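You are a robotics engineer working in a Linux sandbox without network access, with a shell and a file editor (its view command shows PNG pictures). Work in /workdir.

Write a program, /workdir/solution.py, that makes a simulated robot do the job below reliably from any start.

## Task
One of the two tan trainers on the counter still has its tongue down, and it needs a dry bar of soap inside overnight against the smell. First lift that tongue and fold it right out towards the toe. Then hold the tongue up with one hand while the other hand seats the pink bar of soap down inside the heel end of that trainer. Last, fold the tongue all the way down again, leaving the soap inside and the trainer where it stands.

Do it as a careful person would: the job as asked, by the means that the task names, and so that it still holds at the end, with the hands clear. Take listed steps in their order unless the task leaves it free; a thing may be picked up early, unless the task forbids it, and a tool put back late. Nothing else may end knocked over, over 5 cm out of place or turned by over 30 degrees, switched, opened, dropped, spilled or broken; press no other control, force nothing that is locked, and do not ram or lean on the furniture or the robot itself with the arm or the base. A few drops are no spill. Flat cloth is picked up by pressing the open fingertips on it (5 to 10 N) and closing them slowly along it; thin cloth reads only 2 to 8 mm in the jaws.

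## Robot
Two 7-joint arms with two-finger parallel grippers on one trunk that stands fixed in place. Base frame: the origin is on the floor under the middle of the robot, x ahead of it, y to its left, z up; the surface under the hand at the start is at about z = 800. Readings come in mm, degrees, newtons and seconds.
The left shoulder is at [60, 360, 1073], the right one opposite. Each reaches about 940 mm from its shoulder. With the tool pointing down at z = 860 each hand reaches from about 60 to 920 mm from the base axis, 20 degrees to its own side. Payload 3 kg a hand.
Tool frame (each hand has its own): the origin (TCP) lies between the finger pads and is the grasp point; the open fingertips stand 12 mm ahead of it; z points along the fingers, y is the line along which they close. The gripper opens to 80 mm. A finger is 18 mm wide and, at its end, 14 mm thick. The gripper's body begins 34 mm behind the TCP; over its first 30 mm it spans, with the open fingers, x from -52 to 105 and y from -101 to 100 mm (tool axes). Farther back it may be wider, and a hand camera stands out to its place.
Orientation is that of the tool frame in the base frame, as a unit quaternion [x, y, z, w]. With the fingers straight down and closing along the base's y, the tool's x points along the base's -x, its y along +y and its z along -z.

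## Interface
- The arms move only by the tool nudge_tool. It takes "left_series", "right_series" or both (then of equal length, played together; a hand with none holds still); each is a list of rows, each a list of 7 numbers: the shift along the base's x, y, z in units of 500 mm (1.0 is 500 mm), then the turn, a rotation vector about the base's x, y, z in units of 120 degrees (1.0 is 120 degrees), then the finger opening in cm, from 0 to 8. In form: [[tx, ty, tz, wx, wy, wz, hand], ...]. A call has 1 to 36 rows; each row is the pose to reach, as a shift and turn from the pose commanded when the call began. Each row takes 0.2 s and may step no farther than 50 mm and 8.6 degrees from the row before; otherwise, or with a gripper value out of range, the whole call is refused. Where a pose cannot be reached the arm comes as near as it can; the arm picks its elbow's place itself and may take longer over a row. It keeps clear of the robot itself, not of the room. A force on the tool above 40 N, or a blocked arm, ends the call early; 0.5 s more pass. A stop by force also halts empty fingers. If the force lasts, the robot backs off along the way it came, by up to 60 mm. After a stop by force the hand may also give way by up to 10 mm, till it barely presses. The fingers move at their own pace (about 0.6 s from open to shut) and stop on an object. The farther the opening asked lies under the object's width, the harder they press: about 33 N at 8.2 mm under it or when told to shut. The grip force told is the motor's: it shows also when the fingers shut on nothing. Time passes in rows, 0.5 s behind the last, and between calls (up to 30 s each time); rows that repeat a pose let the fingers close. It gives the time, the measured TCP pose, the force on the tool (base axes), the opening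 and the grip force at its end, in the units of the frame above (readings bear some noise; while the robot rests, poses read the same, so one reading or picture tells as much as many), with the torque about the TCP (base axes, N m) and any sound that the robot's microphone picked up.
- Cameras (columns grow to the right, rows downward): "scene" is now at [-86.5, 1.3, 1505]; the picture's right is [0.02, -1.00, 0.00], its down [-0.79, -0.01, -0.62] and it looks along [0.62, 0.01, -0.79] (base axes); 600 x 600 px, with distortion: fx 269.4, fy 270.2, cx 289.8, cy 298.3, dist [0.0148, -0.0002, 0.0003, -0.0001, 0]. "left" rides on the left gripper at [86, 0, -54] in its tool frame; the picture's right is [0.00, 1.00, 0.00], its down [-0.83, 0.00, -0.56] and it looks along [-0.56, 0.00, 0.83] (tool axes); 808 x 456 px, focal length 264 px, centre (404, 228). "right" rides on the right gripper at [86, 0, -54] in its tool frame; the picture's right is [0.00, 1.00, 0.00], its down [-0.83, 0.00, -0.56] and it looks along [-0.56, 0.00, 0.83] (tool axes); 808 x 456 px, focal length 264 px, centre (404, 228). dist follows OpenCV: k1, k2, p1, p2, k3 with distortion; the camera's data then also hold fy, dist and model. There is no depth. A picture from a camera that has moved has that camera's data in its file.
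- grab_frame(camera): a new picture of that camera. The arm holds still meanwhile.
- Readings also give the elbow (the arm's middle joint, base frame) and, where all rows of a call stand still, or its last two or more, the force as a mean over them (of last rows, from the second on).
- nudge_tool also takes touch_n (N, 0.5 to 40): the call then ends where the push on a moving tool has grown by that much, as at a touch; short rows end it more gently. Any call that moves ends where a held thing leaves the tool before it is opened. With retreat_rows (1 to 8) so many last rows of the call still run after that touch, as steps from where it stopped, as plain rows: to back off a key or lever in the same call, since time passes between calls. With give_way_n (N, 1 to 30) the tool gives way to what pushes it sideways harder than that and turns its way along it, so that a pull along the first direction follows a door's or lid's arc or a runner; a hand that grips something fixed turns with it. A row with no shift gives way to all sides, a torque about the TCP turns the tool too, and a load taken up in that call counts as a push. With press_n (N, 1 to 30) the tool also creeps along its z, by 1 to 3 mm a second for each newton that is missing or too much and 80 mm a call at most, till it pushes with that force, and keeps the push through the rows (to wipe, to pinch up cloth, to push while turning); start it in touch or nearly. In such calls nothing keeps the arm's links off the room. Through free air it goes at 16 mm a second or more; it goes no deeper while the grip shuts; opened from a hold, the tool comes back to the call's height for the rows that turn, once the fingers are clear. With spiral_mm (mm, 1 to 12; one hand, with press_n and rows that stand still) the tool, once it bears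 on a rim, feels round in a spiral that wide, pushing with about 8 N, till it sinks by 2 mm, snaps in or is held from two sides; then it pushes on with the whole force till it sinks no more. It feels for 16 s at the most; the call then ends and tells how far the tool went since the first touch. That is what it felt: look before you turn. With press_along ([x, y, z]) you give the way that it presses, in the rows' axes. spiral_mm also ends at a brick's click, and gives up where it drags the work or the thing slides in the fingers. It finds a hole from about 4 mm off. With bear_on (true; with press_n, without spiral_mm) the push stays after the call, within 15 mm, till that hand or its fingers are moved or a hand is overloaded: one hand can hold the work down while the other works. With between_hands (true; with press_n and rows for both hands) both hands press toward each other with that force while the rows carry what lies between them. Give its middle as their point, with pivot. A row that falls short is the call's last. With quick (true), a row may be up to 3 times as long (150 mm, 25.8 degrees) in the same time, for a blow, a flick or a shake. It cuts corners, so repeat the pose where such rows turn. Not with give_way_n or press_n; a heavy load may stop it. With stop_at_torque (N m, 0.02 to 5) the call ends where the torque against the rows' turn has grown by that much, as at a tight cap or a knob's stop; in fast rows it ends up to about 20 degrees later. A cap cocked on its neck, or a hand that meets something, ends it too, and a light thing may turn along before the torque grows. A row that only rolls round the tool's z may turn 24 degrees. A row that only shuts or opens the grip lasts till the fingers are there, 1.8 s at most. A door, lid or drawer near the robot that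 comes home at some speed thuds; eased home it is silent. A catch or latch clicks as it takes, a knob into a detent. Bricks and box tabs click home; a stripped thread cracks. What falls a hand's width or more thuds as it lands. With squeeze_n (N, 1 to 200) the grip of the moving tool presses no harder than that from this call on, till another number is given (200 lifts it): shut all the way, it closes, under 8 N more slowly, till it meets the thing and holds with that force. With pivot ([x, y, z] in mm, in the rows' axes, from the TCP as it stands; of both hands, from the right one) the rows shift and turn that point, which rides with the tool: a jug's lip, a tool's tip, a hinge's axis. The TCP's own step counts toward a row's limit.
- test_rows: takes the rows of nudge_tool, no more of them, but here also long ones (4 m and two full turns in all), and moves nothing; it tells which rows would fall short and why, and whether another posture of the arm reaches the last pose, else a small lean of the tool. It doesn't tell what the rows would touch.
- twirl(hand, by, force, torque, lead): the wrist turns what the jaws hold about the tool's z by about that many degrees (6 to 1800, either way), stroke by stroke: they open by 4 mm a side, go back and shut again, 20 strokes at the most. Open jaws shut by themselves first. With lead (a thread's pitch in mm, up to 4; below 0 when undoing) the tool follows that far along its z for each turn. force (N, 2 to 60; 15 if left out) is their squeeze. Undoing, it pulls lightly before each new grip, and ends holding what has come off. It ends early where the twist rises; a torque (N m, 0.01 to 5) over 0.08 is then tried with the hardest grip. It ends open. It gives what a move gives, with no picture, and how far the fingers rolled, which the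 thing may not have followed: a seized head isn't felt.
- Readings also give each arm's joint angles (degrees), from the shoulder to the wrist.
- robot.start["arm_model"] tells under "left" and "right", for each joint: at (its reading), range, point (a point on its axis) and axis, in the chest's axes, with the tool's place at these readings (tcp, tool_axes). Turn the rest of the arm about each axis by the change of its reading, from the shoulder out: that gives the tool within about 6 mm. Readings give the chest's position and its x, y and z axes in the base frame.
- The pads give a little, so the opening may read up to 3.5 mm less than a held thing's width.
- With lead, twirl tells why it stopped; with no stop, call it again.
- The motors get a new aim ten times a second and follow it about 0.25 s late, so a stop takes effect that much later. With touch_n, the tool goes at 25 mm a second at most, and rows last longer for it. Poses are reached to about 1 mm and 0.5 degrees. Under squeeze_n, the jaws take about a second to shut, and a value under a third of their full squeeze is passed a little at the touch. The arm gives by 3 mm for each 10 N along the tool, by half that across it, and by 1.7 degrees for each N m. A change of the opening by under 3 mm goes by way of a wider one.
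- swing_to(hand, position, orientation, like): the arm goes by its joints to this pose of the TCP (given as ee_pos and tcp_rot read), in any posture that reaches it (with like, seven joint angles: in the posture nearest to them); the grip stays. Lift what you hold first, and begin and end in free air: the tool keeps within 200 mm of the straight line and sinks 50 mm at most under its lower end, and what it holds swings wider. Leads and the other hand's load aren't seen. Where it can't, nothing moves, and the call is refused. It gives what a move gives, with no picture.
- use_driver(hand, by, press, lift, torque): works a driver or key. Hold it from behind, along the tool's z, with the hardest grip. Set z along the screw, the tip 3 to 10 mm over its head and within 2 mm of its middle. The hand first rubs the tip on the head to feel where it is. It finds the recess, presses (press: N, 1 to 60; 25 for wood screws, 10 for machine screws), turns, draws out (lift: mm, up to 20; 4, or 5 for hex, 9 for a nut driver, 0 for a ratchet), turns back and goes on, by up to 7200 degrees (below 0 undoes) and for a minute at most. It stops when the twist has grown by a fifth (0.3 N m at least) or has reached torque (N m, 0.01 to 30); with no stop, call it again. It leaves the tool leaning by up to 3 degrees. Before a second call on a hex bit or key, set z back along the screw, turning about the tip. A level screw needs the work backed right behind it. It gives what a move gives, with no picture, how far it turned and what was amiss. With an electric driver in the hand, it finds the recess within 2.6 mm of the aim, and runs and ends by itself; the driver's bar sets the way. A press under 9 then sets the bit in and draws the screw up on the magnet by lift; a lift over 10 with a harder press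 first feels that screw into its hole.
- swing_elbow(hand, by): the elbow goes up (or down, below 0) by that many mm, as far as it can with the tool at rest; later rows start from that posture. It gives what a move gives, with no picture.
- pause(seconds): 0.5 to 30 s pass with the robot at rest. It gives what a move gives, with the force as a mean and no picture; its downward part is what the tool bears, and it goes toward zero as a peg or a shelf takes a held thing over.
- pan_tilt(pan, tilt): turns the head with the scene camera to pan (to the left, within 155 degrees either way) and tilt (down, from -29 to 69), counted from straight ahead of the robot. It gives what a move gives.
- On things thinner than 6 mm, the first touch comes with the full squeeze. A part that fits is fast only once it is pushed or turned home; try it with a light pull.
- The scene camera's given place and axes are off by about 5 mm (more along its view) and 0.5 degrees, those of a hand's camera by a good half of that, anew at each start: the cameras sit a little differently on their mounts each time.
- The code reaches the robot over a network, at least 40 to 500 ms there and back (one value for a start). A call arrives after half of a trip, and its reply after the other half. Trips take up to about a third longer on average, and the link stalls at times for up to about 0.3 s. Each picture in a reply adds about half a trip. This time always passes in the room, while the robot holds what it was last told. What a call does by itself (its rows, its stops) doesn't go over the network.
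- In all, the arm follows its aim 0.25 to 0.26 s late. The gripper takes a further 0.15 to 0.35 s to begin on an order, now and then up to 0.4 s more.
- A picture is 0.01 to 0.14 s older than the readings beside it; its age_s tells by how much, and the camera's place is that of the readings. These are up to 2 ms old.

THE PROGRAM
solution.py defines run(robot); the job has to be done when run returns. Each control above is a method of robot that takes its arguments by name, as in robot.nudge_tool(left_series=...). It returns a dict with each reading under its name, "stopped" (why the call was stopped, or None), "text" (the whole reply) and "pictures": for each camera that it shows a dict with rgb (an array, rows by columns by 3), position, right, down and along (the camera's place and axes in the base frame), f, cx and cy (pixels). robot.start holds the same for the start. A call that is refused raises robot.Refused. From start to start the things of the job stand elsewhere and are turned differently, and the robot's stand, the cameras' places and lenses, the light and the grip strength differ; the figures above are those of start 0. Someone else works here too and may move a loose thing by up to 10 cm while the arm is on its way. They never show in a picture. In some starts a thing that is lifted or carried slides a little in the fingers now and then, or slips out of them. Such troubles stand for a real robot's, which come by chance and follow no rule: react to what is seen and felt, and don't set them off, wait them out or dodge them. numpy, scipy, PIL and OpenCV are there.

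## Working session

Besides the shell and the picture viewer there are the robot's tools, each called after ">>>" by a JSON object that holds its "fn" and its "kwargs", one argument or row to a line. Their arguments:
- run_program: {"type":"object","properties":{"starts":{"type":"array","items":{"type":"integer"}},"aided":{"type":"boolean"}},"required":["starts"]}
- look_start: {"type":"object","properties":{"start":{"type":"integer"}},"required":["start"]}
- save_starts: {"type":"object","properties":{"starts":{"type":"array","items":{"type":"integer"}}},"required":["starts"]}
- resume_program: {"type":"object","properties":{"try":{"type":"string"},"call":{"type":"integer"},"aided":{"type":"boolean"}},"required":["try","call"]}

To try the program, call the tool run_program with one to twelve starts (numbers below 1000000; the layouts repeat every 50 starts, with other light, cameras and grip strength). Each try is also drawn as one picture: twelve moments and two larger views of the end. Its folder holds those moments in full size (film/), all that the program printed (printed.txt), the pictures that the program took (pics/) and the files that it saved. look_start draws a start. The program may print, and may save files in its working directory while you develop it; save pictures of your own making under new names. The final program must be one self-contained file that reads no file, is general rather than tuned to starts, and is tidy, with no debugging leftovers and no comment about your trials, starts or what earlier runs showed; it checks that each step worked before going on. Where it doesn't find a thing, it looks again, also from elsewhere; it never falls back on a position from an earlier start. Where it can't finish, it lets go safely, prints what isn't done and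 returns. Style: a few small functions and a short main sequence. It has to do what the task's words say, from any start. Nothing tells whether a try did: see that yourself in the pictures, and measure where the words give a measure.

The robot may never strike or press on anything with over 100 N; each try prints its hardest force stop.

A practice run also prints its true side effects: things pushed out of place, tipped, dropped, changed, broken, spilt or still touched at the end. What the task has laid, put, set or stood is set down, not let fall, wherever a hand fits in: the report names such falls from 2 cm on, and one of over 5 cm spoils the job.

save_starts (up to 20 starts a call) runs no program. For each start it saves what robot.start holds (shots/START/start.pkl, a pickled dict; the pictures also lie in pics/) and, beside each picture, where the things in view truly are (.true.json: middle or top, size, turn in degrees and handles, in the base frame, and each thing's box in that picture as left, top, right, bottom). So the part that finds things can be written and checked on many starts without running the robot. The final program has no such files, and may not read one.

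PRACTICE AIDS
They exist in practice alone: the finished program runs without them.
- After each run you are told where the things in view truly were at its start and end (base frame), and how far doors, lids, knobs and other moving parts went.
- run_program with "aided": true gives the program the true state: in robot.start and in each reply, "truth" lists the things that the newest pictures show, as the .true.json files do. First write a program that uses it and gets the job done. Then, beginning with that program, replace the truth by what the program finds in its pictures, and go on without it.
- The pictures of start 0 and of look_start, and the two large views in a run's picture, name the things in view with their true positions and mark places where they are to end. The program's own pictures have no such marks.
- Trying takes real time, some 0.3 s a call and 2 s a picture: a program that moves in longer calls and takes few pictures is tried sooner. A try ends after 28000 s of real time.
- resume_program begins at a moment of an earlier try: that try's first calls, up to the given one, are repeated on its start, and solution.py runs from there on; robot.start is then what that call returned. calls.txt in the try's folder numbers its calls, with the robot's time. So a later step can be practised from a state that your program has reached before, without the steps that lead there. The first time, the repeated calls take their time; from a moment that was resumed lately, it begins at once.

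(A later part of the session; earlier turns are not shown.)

```bash
cd /workdir && rm -rf dev/src_061 && cp -r src dev/src_061 && cat solution.py
```

```text
"""Fold a trainer's tongue out, seat the bar of soap in its heel and fold the tongue back.

The trainer's collar is too narrow for fingers that hold the bar across its width. So the left
hand picks the bar up and passes it to the right hand, which takes it across its thickness,
stands it on edge on the footbed and tips it flat there. Lengths are in mm, angles in degrees.
"""
import contextlib
import itertools

import cv2
import numpy as np
from scipy.optimize import least_squares
from scipy.spatial.transform import Rotation


class Failed(Exception):
    """A step did not work and cannot be made to."""


# ---------------------------------------------------------------- geometry

class Pose:
    """A place and a rotation. Poses chain with *, and calling one maps points."""

    def __init__(self, place=(0, 0, 0), rotation=None):
        self.place = np.array(place, float)
        self.rotation = Rotation.identity() if rotation is None else rotation

    def __mul__(self, other):
        return Pose(self(other.place), self.rotation * other.rotation)

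    def __call__(self, points):
        return np.asarray(points, float) @ self.rotation.as_matrix().T + self.place

    @property
    def yaw(self):
        x, y, _ = self.rotation.apply((1, 0, 0))
        return np.degrees(np.arctan2(y, x))

    def inverse(self):
        return Pose(-self.rotation.inv().apply(self.place), self.rotation.inv())

    def raised(self, height):
        return Pose(self.place + (0, 0, height), self.rotation)


def at(x, y, z):
    return Pose((x, y, z))


def turn(axes, *angles):
    return Pose(rotation=Rotation.from_euler(axes, angles if len(axes) > 1 else angles[0], degrees=True))


def tool(x, y, z, tilt=0, roll=0):
    """A hand pointing down, its top leaning back by tilt and to the right by roll."""
    return at(x, y, z) * turn('XY', roll, 180 - tilt)


def standing(x, y, yaw):
    return at(x, y, 0) * turn('z', yaw)


def stood(points, stands):
    """The points as they lie for each (x, y, yaw) of stands."""
    x, y, yaw = np.asarray(stands, float).T[..., None]
    cos, sin = np.cos(np.radians(yaw)), np.sin(np.radians(yaw))
    u, v, z = points.T
    return np.stack([x + cos * u - sin * v, y + sin * u + cos * v, z + 0 * x], axis=-1)


def grid(*axes):
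    return np.array(list(itertools.product(*axes)), float)


def near(a, b, distance, angle):
    return (np.linalg.norm(a.place - b.place) < distance
            and np.degrees((a.rotation * b.rotation.inv()).magnitude()) < angle)


def way(corners, step):
    """Poses along straight lines through the corners, at most step mm and 7 degrees apart."""
    poses = []
    for a, b in zip(corners, corners[1:]):
        shift, spin = b.place - a.place, (b.rotation * a.rotation.inv()).as_rotvec()
        count = 1 + int(max(np.linalg.norm(shift) / step, np.degrees(np.linalg.norm(spin)) / 7))
        poses += [Pose(a.place + shift * part, Rotation.from_rotvec(spin * part) * a.rotation)
                  for part in np.arange(1, count + 1) / count]
    return poses


# ---------------------------------------------------------------- what the things look like

COUNTER, FOOTBED = 800, 836

# The trainer's frame: x towards the toe, y to the left, the origin under the tongue's hinge.
HINGE = at(0, 0, 888)
COLLAR = at(-140, -3, 0)
# Outlines run with their brighter side to the left.
COLLAR_LINES = [
    [(-173, -28.5, 897), (-191.6, -16.7, 909), (-197.3, -10.7, 919), (-199.6, -1.9, 920),
     (-196.8, 6.1, 918.5), (-190.4, 12.2, 908), (-174, 22.4, 898.6)],
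    [(-198, -26, 906), (-206, -15, 917.6), (-209, -1.3, 922.7), (-204, 13.7, 921), (-192.3, 24.3, 913.8)],
    [(-110, -30.3, 904.6), (-126, -38.5, 906.3)], [(-126.3, 32.7, 906.3), (-110, 24.6, 904.6)]]
TONGUE_LINES = [
    [(-107.5, 22.7, 909.6), (-110.4, 16.1, 911), (-110.3, -16.4, 910.7), (-106.6, -27.9, 910.4)],
    [(-98, -32.1, 910), (-76, -34.5, 904.5), (-51.3, -31.5, 904.4), (-38.7, -29.3, 905), (-10, -25.7, 892)],
    [(-10, 25.5, 892.4), (-31.4, 28.7, 901.7), (-46.3, 31.2, 904.6), (-85.5, 33.4, 910.8), (-98, 32, 911)]]
# With the tongue lifted, the gap between the eyelets and the label under the tongue show instead.
GAP_LINES = [
    [(-24.1, -21.3, 889.6), (-40.5, -22, 894.3), (-65.6, -27.4, 898.4), (-95, -27.9, 900.4), (-107.6, -29.4, 904.6)],
    [(-108.4, 24.9, 902.2), (-94.7, 22.1, 900.2), (-63.7, 21.9, 893.6), (-36, 17.6, 886.4), (-23.7, 17.3, 888.4)]]
LABEL_LINE = [
    (-77.5, -7.6, 904.2), (-98.3, -6.9, 906.6), (-98.8, 19.6, 905.8), (-78, 19.4, 903.8), (-77.5, -7.6, 904.2)]
# Spots on and round one half of a trainer with its tongue down, each with its brightness.
TRAINER_SHADES = np.array([
    (-95, 0, 914, .8), (-95, 20, 913, .7), (-70, 0, 911, .7), (-70, 20, 910, .7), (-45, 0, 905, .7),
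    (-45, 18, 904, .7), (-22, 10, 897, .7), (-122, 0, 905, .2), (-122, 16, 905, .2), (-145, 0, 905, .2),
    (-145, 20, 905, .2), (-168, 8, 905, .3), (-140, 46, 908, .8), (-162, 37, 903, .5), (-122, 35, 906, .6),
    (-10, 34, 875, .5), (-45, 42, 870, .4), (-208, 0, 890, .6), (-212, 0, 858, .3), (-208, 20, 860, .3),
    (-220, 0, 820, .7), (-212, 26, 820, .7), (-250, 0, 800, .8), (-245, 40, 800, .8), (-215, 66, 800, .8)])
# One finger pad of a shut hand, in the tool's frame.
PAD_LINE = np.array([(7.7, 3, 11.2), (7.8, 9.6, 11.2), (9.4, 8.9, -4.1), (-11.4, 7.1, -5.7), (-11.6, .5, -5.8)])


def rounded_box(half, corner, edge):
    round_, up = grid(np.linspace(.01, 6.23, 72), np.linspace(-1.5, 1.5, 16)).T
    radius = corner - edge + edge * np.cos(up)
    return np.column_stack([np.sign(np.cos(round_)) * (half[0] - corner) + radius * np.cos(round_),
                            np.sign(np.sin(round_)) * (half[1] - corner) + radius * np.sin(round_),
                            np.sign(up) * (half[2] - edge) + edge * np.sin(up)])


# The soap's frame: x along its length, z through its thickness, the origin in its middle.
SOAP_SKIN = rounded_box((43.5, 27.5, 14.5), 23, 10)
SOAP_LYING = at(0, 0, COUNTER + 15)
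SOAP_ON_EDGE = at(0, 0, COUNTER + 29) * turn('x', -90)


# ---------------------------------------------------------------- seeing

class Picture:
    def __init__(self, data, correction=Pose()):
        self.rgb = data['rgb'].astype(np.float32)
        grey = self.rgb.mean(axis=2)
        self.grey = grey / np.percentile(grey, 85)
        self.blurred = {}
        axes = np.column_stack([data['right'], data['down'], data['along']])
        self.camera = Pose(data['position'], Rotation.from_matrix(axes)) * correction
        self.focal = np.array([data['f'], data.get('fy', data['f'])])
        self.centre = np.array([data['cx'], data['cy']])
        self.bend = data['dist'][0] if 'dist' in data else 0

    def project(self, points):
        local = self.camera.inverse()(points)
        flat = local[..., :2] / np.maximum(local[..., 2:], 1)
        return self.centre + self.focal * flat * (1 + self.bend * (flat ** 2).sum(-1, keepdims=True))

    def onto_level(self, pixels, height):
        rays = self.camera.rotation.apply(np.c_[(pixels - self.centre) / self.focal, np.ones(len(pixels))])
        return self.camera.place + rays * (height - self.camera.place[2]) / np.minimum(rays[:, 2:], -.01)

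    def shade(self, pixels, blur):
        if blur not in self.blurred:
            self.blurred[blur] = cv2.GaussianBlur(self.grey, (0, 0), blur)
        return cv2.remap(self.blurred[blur], pixels.astype(np.float32), None, cv2.INTER_LINEAR,
                         borderMode=cv2.BORDER_REPLICATE)

    def contrast(self, ends, width):
        """How much brighter the picture is on the left of each set of line pieces than on the right."""
        first, last = np.split(self.project(ends), 2, axis=-2)
        across = (last - first)[..., ::-1] * (1, -1)
        across *= width / np.maximum(np.linalg.norm(across, axis=-1, keepdims=True), 1e-6)
        middle = (first + last) / 2
        return np.tanh(2 * (self.shade(middle + across, .7 * width) - self.shade(middle - across, .7 * width))).mean(-1)


def pieces(lines, length):
    """Cuts lines into short pieces; gives all their first ends, then all their last ends."""
    cuts = [np.linspace(a, b, 2 + int(np.linalg.norm(np.subtract(b, a)) / length))
            for line in lines for a, b in zip(line, line[1:])]
    return np.vstack([cut[:-1] for cut in cuts] + [cut[1:] for cut in cuts])


def climb(score, best, step):
    """Looks for the best three numbers on finer and finer grids, with sharper and sharper edges."""
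    for scale, width in ((1, 4), (.5, 2.5), (.2, 1.5), (.08, 1.2)):
        tried = best + scale * np.array(step) * grid(*[range(-4, 5)] * 3)
        scores = score(tried, width)
        best = tried[scores.argmax()]
    return best, scores.max()


def camera_correction(picture, hand, opening):
    """The shift of a hand's camera on its mount, from where the finger pads appear."""
    pad = PAD_LINE + (0, opening / 2, 0)
    ends = hand(pieces([pad, pad[::-1] * (1, -1, 1)], 1.5))
    shift, score = climb(lambda tried, width: picture.contrast(ends - tried[:, None], width), np.zeros(3), (2, 2, 2))
    return Pose(picture.camera.rotation.inv().apply(shift)) if score > .2 else Pose()


def spot_trainer(picture):
    """Roughly where a trainer stands with its tongue down, or None."""
    spots = np.vstack([TRAINER_SHADES, TRAINER_SHADES[TRAINER_SHADES[:, 1] > 0] * (1, -1, 1, 1)])
    wanted = spots[:, 3] - spots[:, 3].mean()
    stands = grid(range(480, 920, 8), range(-250, 350, 8), range(-48, 61, 6))
    scores = []
    for some in np.array_split(stands, 8):
        seen = picture.shade(picture.project(stood(spots[:, :3], some)), 1.2)
        seen -= seen.mean(axis=1, keepdims=True)
        scores += list(seen @ wanted / np.linalg.norm(wanted) / np.sqrt((seen ** 2).sum(axis=1) + .1))
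    return standing(*stands[np.argmax(scores)]) if max(scores) > .84 else None


def tongue_angle(picture, shoe):
    """How far the tongue is folded out: from its label if that shows, else from its upper face."""
    def best(lines, angles, play):
        ends = HINGE.inverse()(pieces(lines, 4))
        folded = np.array([(HINGE * turn('y', angle))(ends) for angle in angles])
        scores = np.max([picture.contrast(shoe(folded + (0, v, 0)), 1.5) for v in range(-play, play + 1)], axis=0)
        return angles[scores.argmax()], scores.max()

    angle, score = best([LABEL_LINE], range(45, 164), play=8)
    return angle if score > .46 else best(TONGUE_LINES, range(-2, 45), play=0)[0]


def fit_trainer(picture, guess):
    """The pose of the trainer that stands within 110 mm of the guess and its tongue's angle, or None."""
    def fit(lines, start):
        ends = pieces(lines, 4) - COLLAR.place
        best, score = climb(lambda tried, width: picture.contrast(frame(stood(ends, tried)), width), start, (2, 2, 1.5))
        return best, frame * standing(*best) * COLLAR.inverse(), score

    frame = guess * COLLAR
    stands = grid(range(-108, 109, 4), range(-108, 109, 4), range(-24, 25, 6))
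    stands = stands[np.hypot(stands[:, 0], stands[:, 1]) < 110]
    scores = picture.contrast(frame(stood(pieces(COLLAR_LINES, 10) - COLLAR.place, stands)), 4)
    stand, shoe, _ = fit(COLLAR_LINES, stands[scores.argmax()])
    angle = tongue_angle(picture, shoe)
    _, shoe, score = fit(COLLAR_LINES + (TONGUE_LINES if angle < 5 else GAP_LINES if angle >= 45 else []), stand)
    return (shoe, tongue_angle(picture, shoe)) if score > .22 else None


def pink_outline(picture):
    """The outline of the largest soap-pink patch, or None."""
    colour = cv2.GaussianBlur(picture.rgb, (0, 0), .8) + 8
    grey = colour.mean(axis=2)
    low, high = np.percentile(grey, (60, 90))
    tint = np.log(colour / np.median(colour[(grey >= low) & (grey <= high)], axis=0))
    red, blue = tint[..., 0] - tint[..., 1], tint[..., 2] - tint[..., 1]
    pink = (red > .18) & (red < .7) & (blue > .1 * red) & (blue < .7 * red)
    outlines = cv2.findContours(pink.astype(np.uint8), cv2.RETR_EXTERNAL, cv2.CHAIN_APPROX_NONE)[0]
    outline = max(outlines, key=cv2.contourArea, default=None)
    return None if outline is None or cv2.contourArea(outline) < 80 else outline[:, 0].astype(float)


def fit_soap(pictures, guess, doubt):
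    """The soap's pose and the misfit in pixels. Doubt is how far each shift and turn of the guess may be off."""
    ways = np.array([(np.cos(a), np.sin(a)) for a in np.radians(range(0, 360, 10))]).T
    outlines = [pink_outline(picture) for picture in pictures]
    if any(outline is None for outline in outlines):
        return guess, np.inf
    extents = [(outline @ ways).max(axis=0) + .3 for outline in outlines]

    def pose(change):
        change = change * doubt
        return guess * Pose(change[:3], Rotation.from_rotvec(np.radians(change[3:])))

    def misfit(change):
        skin = pose(change)(SOAP_SKIN)
        return np.concatenate([(p.project(skin) @ ways).max(axis=0) - e for p, e in zip(pictures, extents)])

    best = least_squares(lambda change: np.r_[misfit(change), 1.5 * change], np.zeros(6), loss='soft_l1').x
    return pose(best), np.median(np.abs(misfit(best)))


def soap_on_counter(picture):
    """The pose of the soap if it is seen whole on the counter, flat or on its edge, else None."""
    def fit(rest, doubt):
        level = picture.onto_level(outline, rest.place[2])[:, :2]
        x, y = np.linalg.svd(level - level.mean(axis=0), full_matrices=False)[2][0]
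        return fit_soap([picture], standing(*level.mean(axis=0), np.degrees(np.arctan2(y, x))) * rest, doubt)

    outline = pink_outline(picture)
    if outline is None:
        return None
    flat, on_edge = fit(SOAP_LYING, (30, 30, 0, 0, 0, 60)), fit(SOAP_ON_EDGE, (30, 0, 30, 0, 60, 0))
    soap, misfit = on_edge if on_edge[1] + .5 < flat[1] else flat
    return soap if misfit < 3 else None


def lies_flat(soap):
    return abs(soap.rotation.apply((0, 0, 1))[2]) > .7


def shows_lettering(picture, soap):
    """Whether the face of the soap that looks along its z bears the lettering."""
    face = grid(np.arange(-12, 12, .25), np.arange(-22, 22, .25), [15]).reshape(96, -1, 3)[..., [1, 0, 2]]
    pixels = picture.project(soap(face))
    grain = picture.shade(pixels, 1) / picture.shade(pixels, 5) - 1
    strips = np.sqrt((grain ** 2).reshape(12, -1).mean(axis=1))
    return strips.max() > 1.8 * np.sort(strips)[2]


def soap_in_trainer(picture, shoe):
    """How far along the trainer the soap lies inside it, or None."""
    outline = pink_outline(picture)
    if outline is None:
        return None
    spots = shoe.inverse()(picture.onto_level(outline, FOOTBED + 22))
    u, v, _ = (spots.min(axis=0) + spots.max(axis=0)) / 2
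    return u if -190 < u < 0 and abs(v) < 35 else None


# ---------------------------------------------------------------- moving

# The widths that the fingers read on each thing.
WIDTHS = {'tongue': (58, 74), 'soap width': (42, 58), 'soap thickness': (22, 34)}
# Where each hand waits, and its joint angles there with the elbow high and the wrist straight.
< truncated lines 320-459 >
...0], shoe, 15, 6):
            return found
        shoe, view = (found[0], VIEW) if found else (shoe, at(-50, 0, 90) * VIEW)
    raise Failed('the trainer cannot be made out from above')


def stretch(pose):
    """The distance from the left shoulder to the wrist for this pose of the hand."""
    x, y, z = (pose * at(0, 0, -207)).inverse()(LEFT_SHOULDER)
    return np.hypot(np.hypot(x, y) - 88, z)


def upright(poses):
    """The first of these poses that the left arm reaches with a little to spare."""
    return min(poses, key=lambda pose: max(stretch(pose), 711))


def tongue_grip(shoe, angle, roll=0):
    """The left hand's pose for a pinch across the tongue's widest part."""
    spot = (HINGE * turn('y', angle + 15))((-90, 0, 0))
    tilts = range(-6, 40) if roll else np.arange(max(0, angle - 90) / 4, 40)
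    return upright(shoe * tool(*spot, tilt, roll) * at(0, 0, -3) for tilt in tilts)


def clear_of(grip):
    return upright(grip * turn('y', -tilt) * at(0, 0, -50) for tilt in range(20))


def pinch_tongue(left, grip):
    left.move(clear_of(grip))
    if left.feel(grip):
        left.grip('tongue', squeeze=6)
    return left.holds('tongue')


def release_tongue(left):
    left.set_opening(80)
    left.go(clear_of(left.pose))


def fold_tongue(left, shoe, angle, *stops):
    """Pinches the tongue, leads it round its hinge to each stop in turn, and looks at what came of it."""
    if pinch_tongue(left, tongue_grip(shoe, angle)):
        for stop in stops:
            while angle != stop and left.holds('tongue'):
                leg = np.clip(stop, angle - 30, angle + 30)
                left.go(*[tongue_grip(shoe, a) for a in np.linspace(angle, leg, 6)[1:]])
                angle = leg
    release_tongue(left)
    return inspect_trainer(left, shoe)


def open_tongue(left, shoe):
    shoe, angle = inspect_trainer(left, shoe)
    for _ in range(3):
        shoe, angle = fold_tongue(left, shoe, angle, RIGHT_OUT, HELD_UP)
        if angle > HELD_UP - 8:
            return shoe
    raise Failed('the tongue does not fold out')


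def hold_tongue(left, shoe):
    """Takes hold of the open tongue, leaning left to leave the other arm room over the heel."""
    for _ in range(3):
        shoe, angle = inspect_trainer(left, shoe)
        left.lift_elbow()
        if angle < HELD_UP - 15:
            shoe = open_tongue(left, shoe)
        elif pinch_tongue(left, tongue_grip(shoe, angle, roll=-15)):
            return shoe
        else:
            release_tongue(left)
    raise Failed('the open tongue cannot be held')


def press_tongue(left, shoe):
    left.opening = 12
    left.move(shoe * tool(-85, 0, 955))
    left.feel(shoe * tool(-85, 0, 918), force=3)
    left.move(shoe * tool(-85, 0, 955))
    left.opening = 80
    return inspect_trainer(left, shoe)


def close_tongue(left, shoe):
    shoe, angle = inspect_trainer(left, shoe)
    for _ in range(3):
        if angle > 10:
            shoe, angle = fold_tongue(left, shoe, angle, 0)
        if angle <= 10:
            shoe, angle = press_tongue(left, shoe)
        if angle <= 2:
            return shoe
    raise Failed('the tongue does not stay down')


# ---------------------------------------------------------------- fetching the soap

# The two grips in the soap's frame.
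WIDTH_GRIP = tool(25, 0, 1, tilt=-20) * at(0, 0, -3)
THICKNESS_GRIP = turn('x', 90) * tool(0, 0, 13, tilt=33) * at(0, 0, -3)
HAND_CORNERS = np.vstack([grid((-22, 22), np.linspace(-102, 102, 7), [-34]), [(-52, 0, -38), (105, 0, -42)]])


def free_spot(shoe):
    """A place on the counter well to the right of the heel."""
    return at(420, shoe(COLLAR.place)[1] - 190, 0)


def find_soap(pictures):
    for picture in pictures:
        soap = soap_on_counter(picture)
        if soap:
            return soap
    raise Failed('the soap is not in sight on the counter')


def from_trainers(shoe, points):
    """The level offsets of points from the strip in which the pair of trainers stands."""
    local = shoe.inverse()(points)[..., :2]
    return local - np.clip(local, (-160, 0), (40, 130))


def pick_grip(left, soap, shoe):
    """A grip on one end of flat soap that is in reach and clear of the trainers, or None."""
    if not lies_flat(soap):
        return None
    for end in sorted((soap, soap * turn('z', 180)), key=lambda pose: abs(pose.yaw)):
        grip = end * WIDTH_GRIP
        clear = np.linalg.norm(from_trainers(shoe, grip(HAND_CORNERS)), axis=1).min() > 64
        if abs(end.yaw) < 110 and clear and stretch(grip.raised(140)) < 711 and left.reaches(grip.raised(140), grip):
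            return grip
    return None


def drag_soap(right, soap, shoe):
    """Under the fingertips, slides flat soap to where the left hand can take it, or tips soap off its edge."""
    away = from_trainers(shoe, soap.place)
    crowded = np.linalg.norm(away) < 170
    facing = turn('z', shoe.yaw + crowded * np.clip(np.degrees(np.arctan2(-away[1], -away[0])), 0, 90))
    right.move(at(*soap.place) * facing * tool(-20, 0, 170))
    soap = soap_on_counter(right.look()) or soap
    top = at(*soap.place) * facing * tool(-3, 0, soap.place[2] - COUNTER + 15, tilt=30 if crowded else 10)
    to_spot = (free_spot(shoe).place - soap.place) * (1, 1, 0)
    if lies_flat(soap):
        shifts = [facing((-30 * crowded, 0, 0)), to_spot]
    else:
        across = soap.rotation.apply((0, 0, 50))
        shifts = [max(across, -across, key=lambda shift: shift @ (to_spot * (3, 1, 0)))]
    right.opening = 12
    right.move(top.raised(110), top.raised(45))
    if not right.feel(top.raised(-8)):
        right.go(*[at(*shift) * top for shift in shifts], step=8, press_n=6, press_along=[0, 0, -1])
    right.park()


def pick_soap(robot, left, right, shoe):
    """The left hand takes the soap across its width, once a close look shows it where it was expected."""
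    soap = None
    for _ in range(6):
        if soap is None:
            left.park()
            soap = find_soap(survey(robot, left, right))
        grip = pick_grip(left, soap, shoe)
        seen = None
        if grip:
            left.move(grip.raised(180), grip.raised(130))
            seen = soap_on_counter(left.look())
            closer = seen and pick_grip(left, seen, shoe)
            if closer and near(closer, grip, 25, 12):
                left.move(closer.raised(40))
                if left.feel(closer):
                    left.grip('soap width')
                if left.holds('soap width'):
                    return
                left.set_opening(80)
                left.move(closer.raised(130))
                seen = soap_on_counter(left.look())
        if seen is None:
            left.park()
            drag_soap(right, find_soap(survey(robot, left, right)), shoe)
        soap = seen
    raise Failed('the soap cannot be picked up')


def hand_over(left, right, shoe):
    """The right hand takes the soap from the left; says whether its lettered face was up."""
    meeting = free_spot(shoe) * at(0, 0, 990) * turn('ZX', 32, -42)
    left.move(left.pose.raised(130), meeting * WIDTH_GRIP, step=20)
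    left.check('soap width')
    right.opening = 46
    right.move(meeting * THICKNESS_GRIP * at(0, 0, -100), meeting * THICKNESS_GRIP * at(0, 0, -60))
    pictures = left.look(), right.look()
    left.check('soap width')
    soap, misfit = fit_soap(pictures, left.pose * WIDTH_GRIP.inverse(), (8, 2, 5, 3, 20, 3))
    right.move(soap * THICKNESS_GRIP * at(0, 0, -50))
    if misfit > 4 or not right.feel(soap * THICKNESS_GRIP):
        raise Failed('the right hand cannot get round the soap')
    right.grip('soap thickness')
    right.check('soap thickness')
    left.set_opening(66)
    left.move(left.pose * at(0, 0, -80))
    left.opening = 80
    left.move(left.pose.raised(30))
    return shows_lettering(pictures[0], soap)


# ---------------------------------------------------------------- seating the soap

# Heights of the hand when its fingertips rest on the soap in the heel.
LYING_FLAT, ON_EDGE = 887, 901
# The soap's middle is to lie at least this far back.
HEEL_END = -125


def in_collar(shoe, u, z, aside=0, roll=7):
    """The right hand's pose with its fingers passing through the collar, leaning away from the left arm."""
    return shoe * tool(u, COLLAR.place[1] + aside + np.radians(roll) * (904 - z), z, tilt=17, roll=roll)


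def over_rim(shoe, u, v):
    return shoe * tool(u, v, 975, tilt=20, roll=18)


def lower_soap(left, right, shoe, side):
    """Stands the soap on edge on that side of the footbed and lets go of it, as long as the tongue is held."""
    roll = 7 if side > 0 else -2
    right.move(over_rim(shoe, -150, -120), step=20)
    for shift in (0, -4, 4):
        soap, _ = fit_soap([right.look()], right.pose * THICKNESS_GRIP.inverse(), (8, 8, 1, 3, 2, 15))
        right.check('soap thickness')
        held = right.pose.inverse() * soap
        ahead = (in_collar(Pose(), 0, 0) * held).place[0]
        u = np.clip(-142 - ahead, -144, -137) + shift
        right.move(over_rim(shoe, u, -8), step=15)
        right.check('soap thickness')
        right.feel(in_collar(shoe, u, 950, roll=roll))
        right.feel(in_collar(shoe, u, 876, roll=roll))
        right.check('soap thickness')
        left.check('tongue')
        if (right.pose * held)(SOAP_SKIN)[:, 2].min() < FOOTBED + 8:
            right.set_opening(33)
            right.move(in_collar(shoe, u, 925, roll=roll), step=10)
            return
        right.move(in_collar(shoe, u, 950, roll=roll), over_rim(shoe, u, -8), step=10)
    raise Failed('the soap does not go down into the heel')


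def touch_soap(right, shoe, u, aside):
    """Sets the fingertips down inside the collar; gives the height at which the hand stops."""
    right.opening = 4
    right.move(in_collar(shoe, u, max(922, right.pose.place[2]), aside), step=10)
    right.feel(in_collar(shoe, u, 872, aside), force=3)
    return right.pose.place[2]


def stroke_soap(right, shoe, start, end, force):
    """Slides the fingertips over the soap from one (u, aside) to another, pressing on it."""
    height = touch_soap(right, shoe, *start)
    right.go(in_collar(shoe, end[0], height, end[1]), step=1.2, press_n=force)
    right.go(right.pose.raised(12), step=10)


def lay_flat(right, shoe, side):
    """Tips the soap off its edge, away from that side, and draws it down off the wall it then leans on."""
    for towards in (side, side, -side, side):
        height = touch_soap(right, shoe, -142, 0)
        if height < LYING_FLAT:
            return
        if height > ON_EDGE:
            stroke_soap(right, shoe, (-142, 15 * side), (-142, -17 * side), force=4)
        stroke_soap(right, shoe, (-137, -7 * towards), (-149, 2 * towards), force=6)
    raise Failed('the soap does not lie flat in the heel')


def draw_back(left, shoe, u):
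    """Slides soap that has come to lie too far forward in the trainer back towards the heel."""
    def fingertips(u, z):
        return shoe * tool(u, COLLAR.place[1], z, tilt=-5)

    u = min(u + 5, -55)
    left.opening = 4
    left.move(fingertips(u, 965))
    left.feel(fingertips(u, 868), force=3)
    left.go(fingertips(-146, left.pose.place[2]), step=2, press_n=4)
    left.go(left.pose.raised(40), step=10)
    left.move(fingertips(-140, 990))
    left.opening = 80


def set_down(hand, grip):
    """Lowers the held soap until it rests on the counter, near the given pose of the hand."""
    hand.go(grip.raised(max(60, hand.pose.place[2] - grip.place[2])), grip.raised(40), step=20)
    hand.feel(grip.raised(-8))
    hand.set_opening(hand.width + 16)
    hand.go(hand.pose * at(0, 0, -50))


def let_go(left, right, shoe):
    """Frees both hands, wherever they are, and parks them. Soap that is still held is set down."""
    right.wait(.5)
    if left.holds('soap width') and right.load:
        right.set_opening(46)
    if near(right.pose, in_collar(shoe, -142, 925), 70, 20):
        right.go(in_collar(shoe, -142, 950), over_rim(shoe, -142, -8), over_rim(shoe, -150, -200), step=15)
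    elif near(right.pose, left.pose, 120, 180) and not right.holds('soap thickness'):
        right.go(right.pose * at(0, 0, -70))
    if left.load == 'tongue':
        release_tongue(left)
    if left.holds('soap width'):
        right.park()
        set_down(left, free_spot(shoe) * SOAP_LYING * WIDTH_GRIP)
    left.park()
    if right.holds('soap thickness'):
        set_down(right, free_spot(shoe) * SOAP_ON_EDGE * THICKNESS_GRIP)
    right.park()


def work_at_heel(left, right, shoe, side):
    """With the tongue held up, lowers the soap into the heel unless it is there already, and lays it flat."""
    shoe = hold_tongue(left, shoe)
    if right.load:
        lower_soap(left, right, shoe, side)
    else:
        right.opening = 4
        right.move(over_rim(shoe, -150, -200), over_rim(shoe, -142, -8))
        right.feel(in_collar(shoe, -142, 950))
    lay_flat(right, shoe, side)
    left.check('tongue')


def seat_soap(robot, left, right, shoe):
    """Brings the soap into the heel, going on from what is seen whenever a step has gone wrong."""
    seated, face_up, strokes = False, True, 0
    for _ in range(16):
        shoe, _ = inspect_trainer(left, shoe)
        lying_at = soap_in_trainer(left.look(), shoe)
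        inside = lying_at is not None
        if inside and lying_at > HEEL_END:
            if strokes == 3:
                raise Failed('the soap lies out of reach in the front of the trainer')
            draw_back(left, shoe, lying_at)
            seated, strokes = False, strokes + 1
            continue
        if inside and seated:
            return shoe
        try:
            if not inside:
                pick_soap(robot, left, right, shoe)
                face_up = hand_over(left, right, shoe)
            work_at_heel(left, right, shoe, 1 if face_up else -1)
            seated = True
        except (Failed, robot.Refused) as trouble:
            print(f'Looking at the soap again: {trouble}.')
            seated = False
        let_go(left, right, shoe)
    raise Failed('the soap does not get into the heel')


# ---------------------------------------------------------------- the job

def run(robot):
    readings = dict(robot.start)
    left, right = Hand(robot, 'left', readings), Hand(robot, 'right', readings)
    steps = ['folding the tongue out', 'seating the soap in the heel', 'folding the tongue down over the soap']
    try:
        left.park()
        right.park()
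        shoe = open_tongue(left, find_trainer(survey(robot, left, right)))
        steps.pop(0)
        shoe = seat_soap(robot, left, right, shoe)
        steps.pop(0)
        shoe = close_tongue(left, shoe)
        if soap_in_trainer(left.look(), shoe) is None:
            raise Failed('the soap no longer shows in the heel')
        print('Done: the soap lies in the heel and the tongue is down.')
    except (Failed, robot.Refused) as trouble:
        print(f'Not done: {"; ".join(steps)} ({trouble}).')
    left.park()
    right.park()
```

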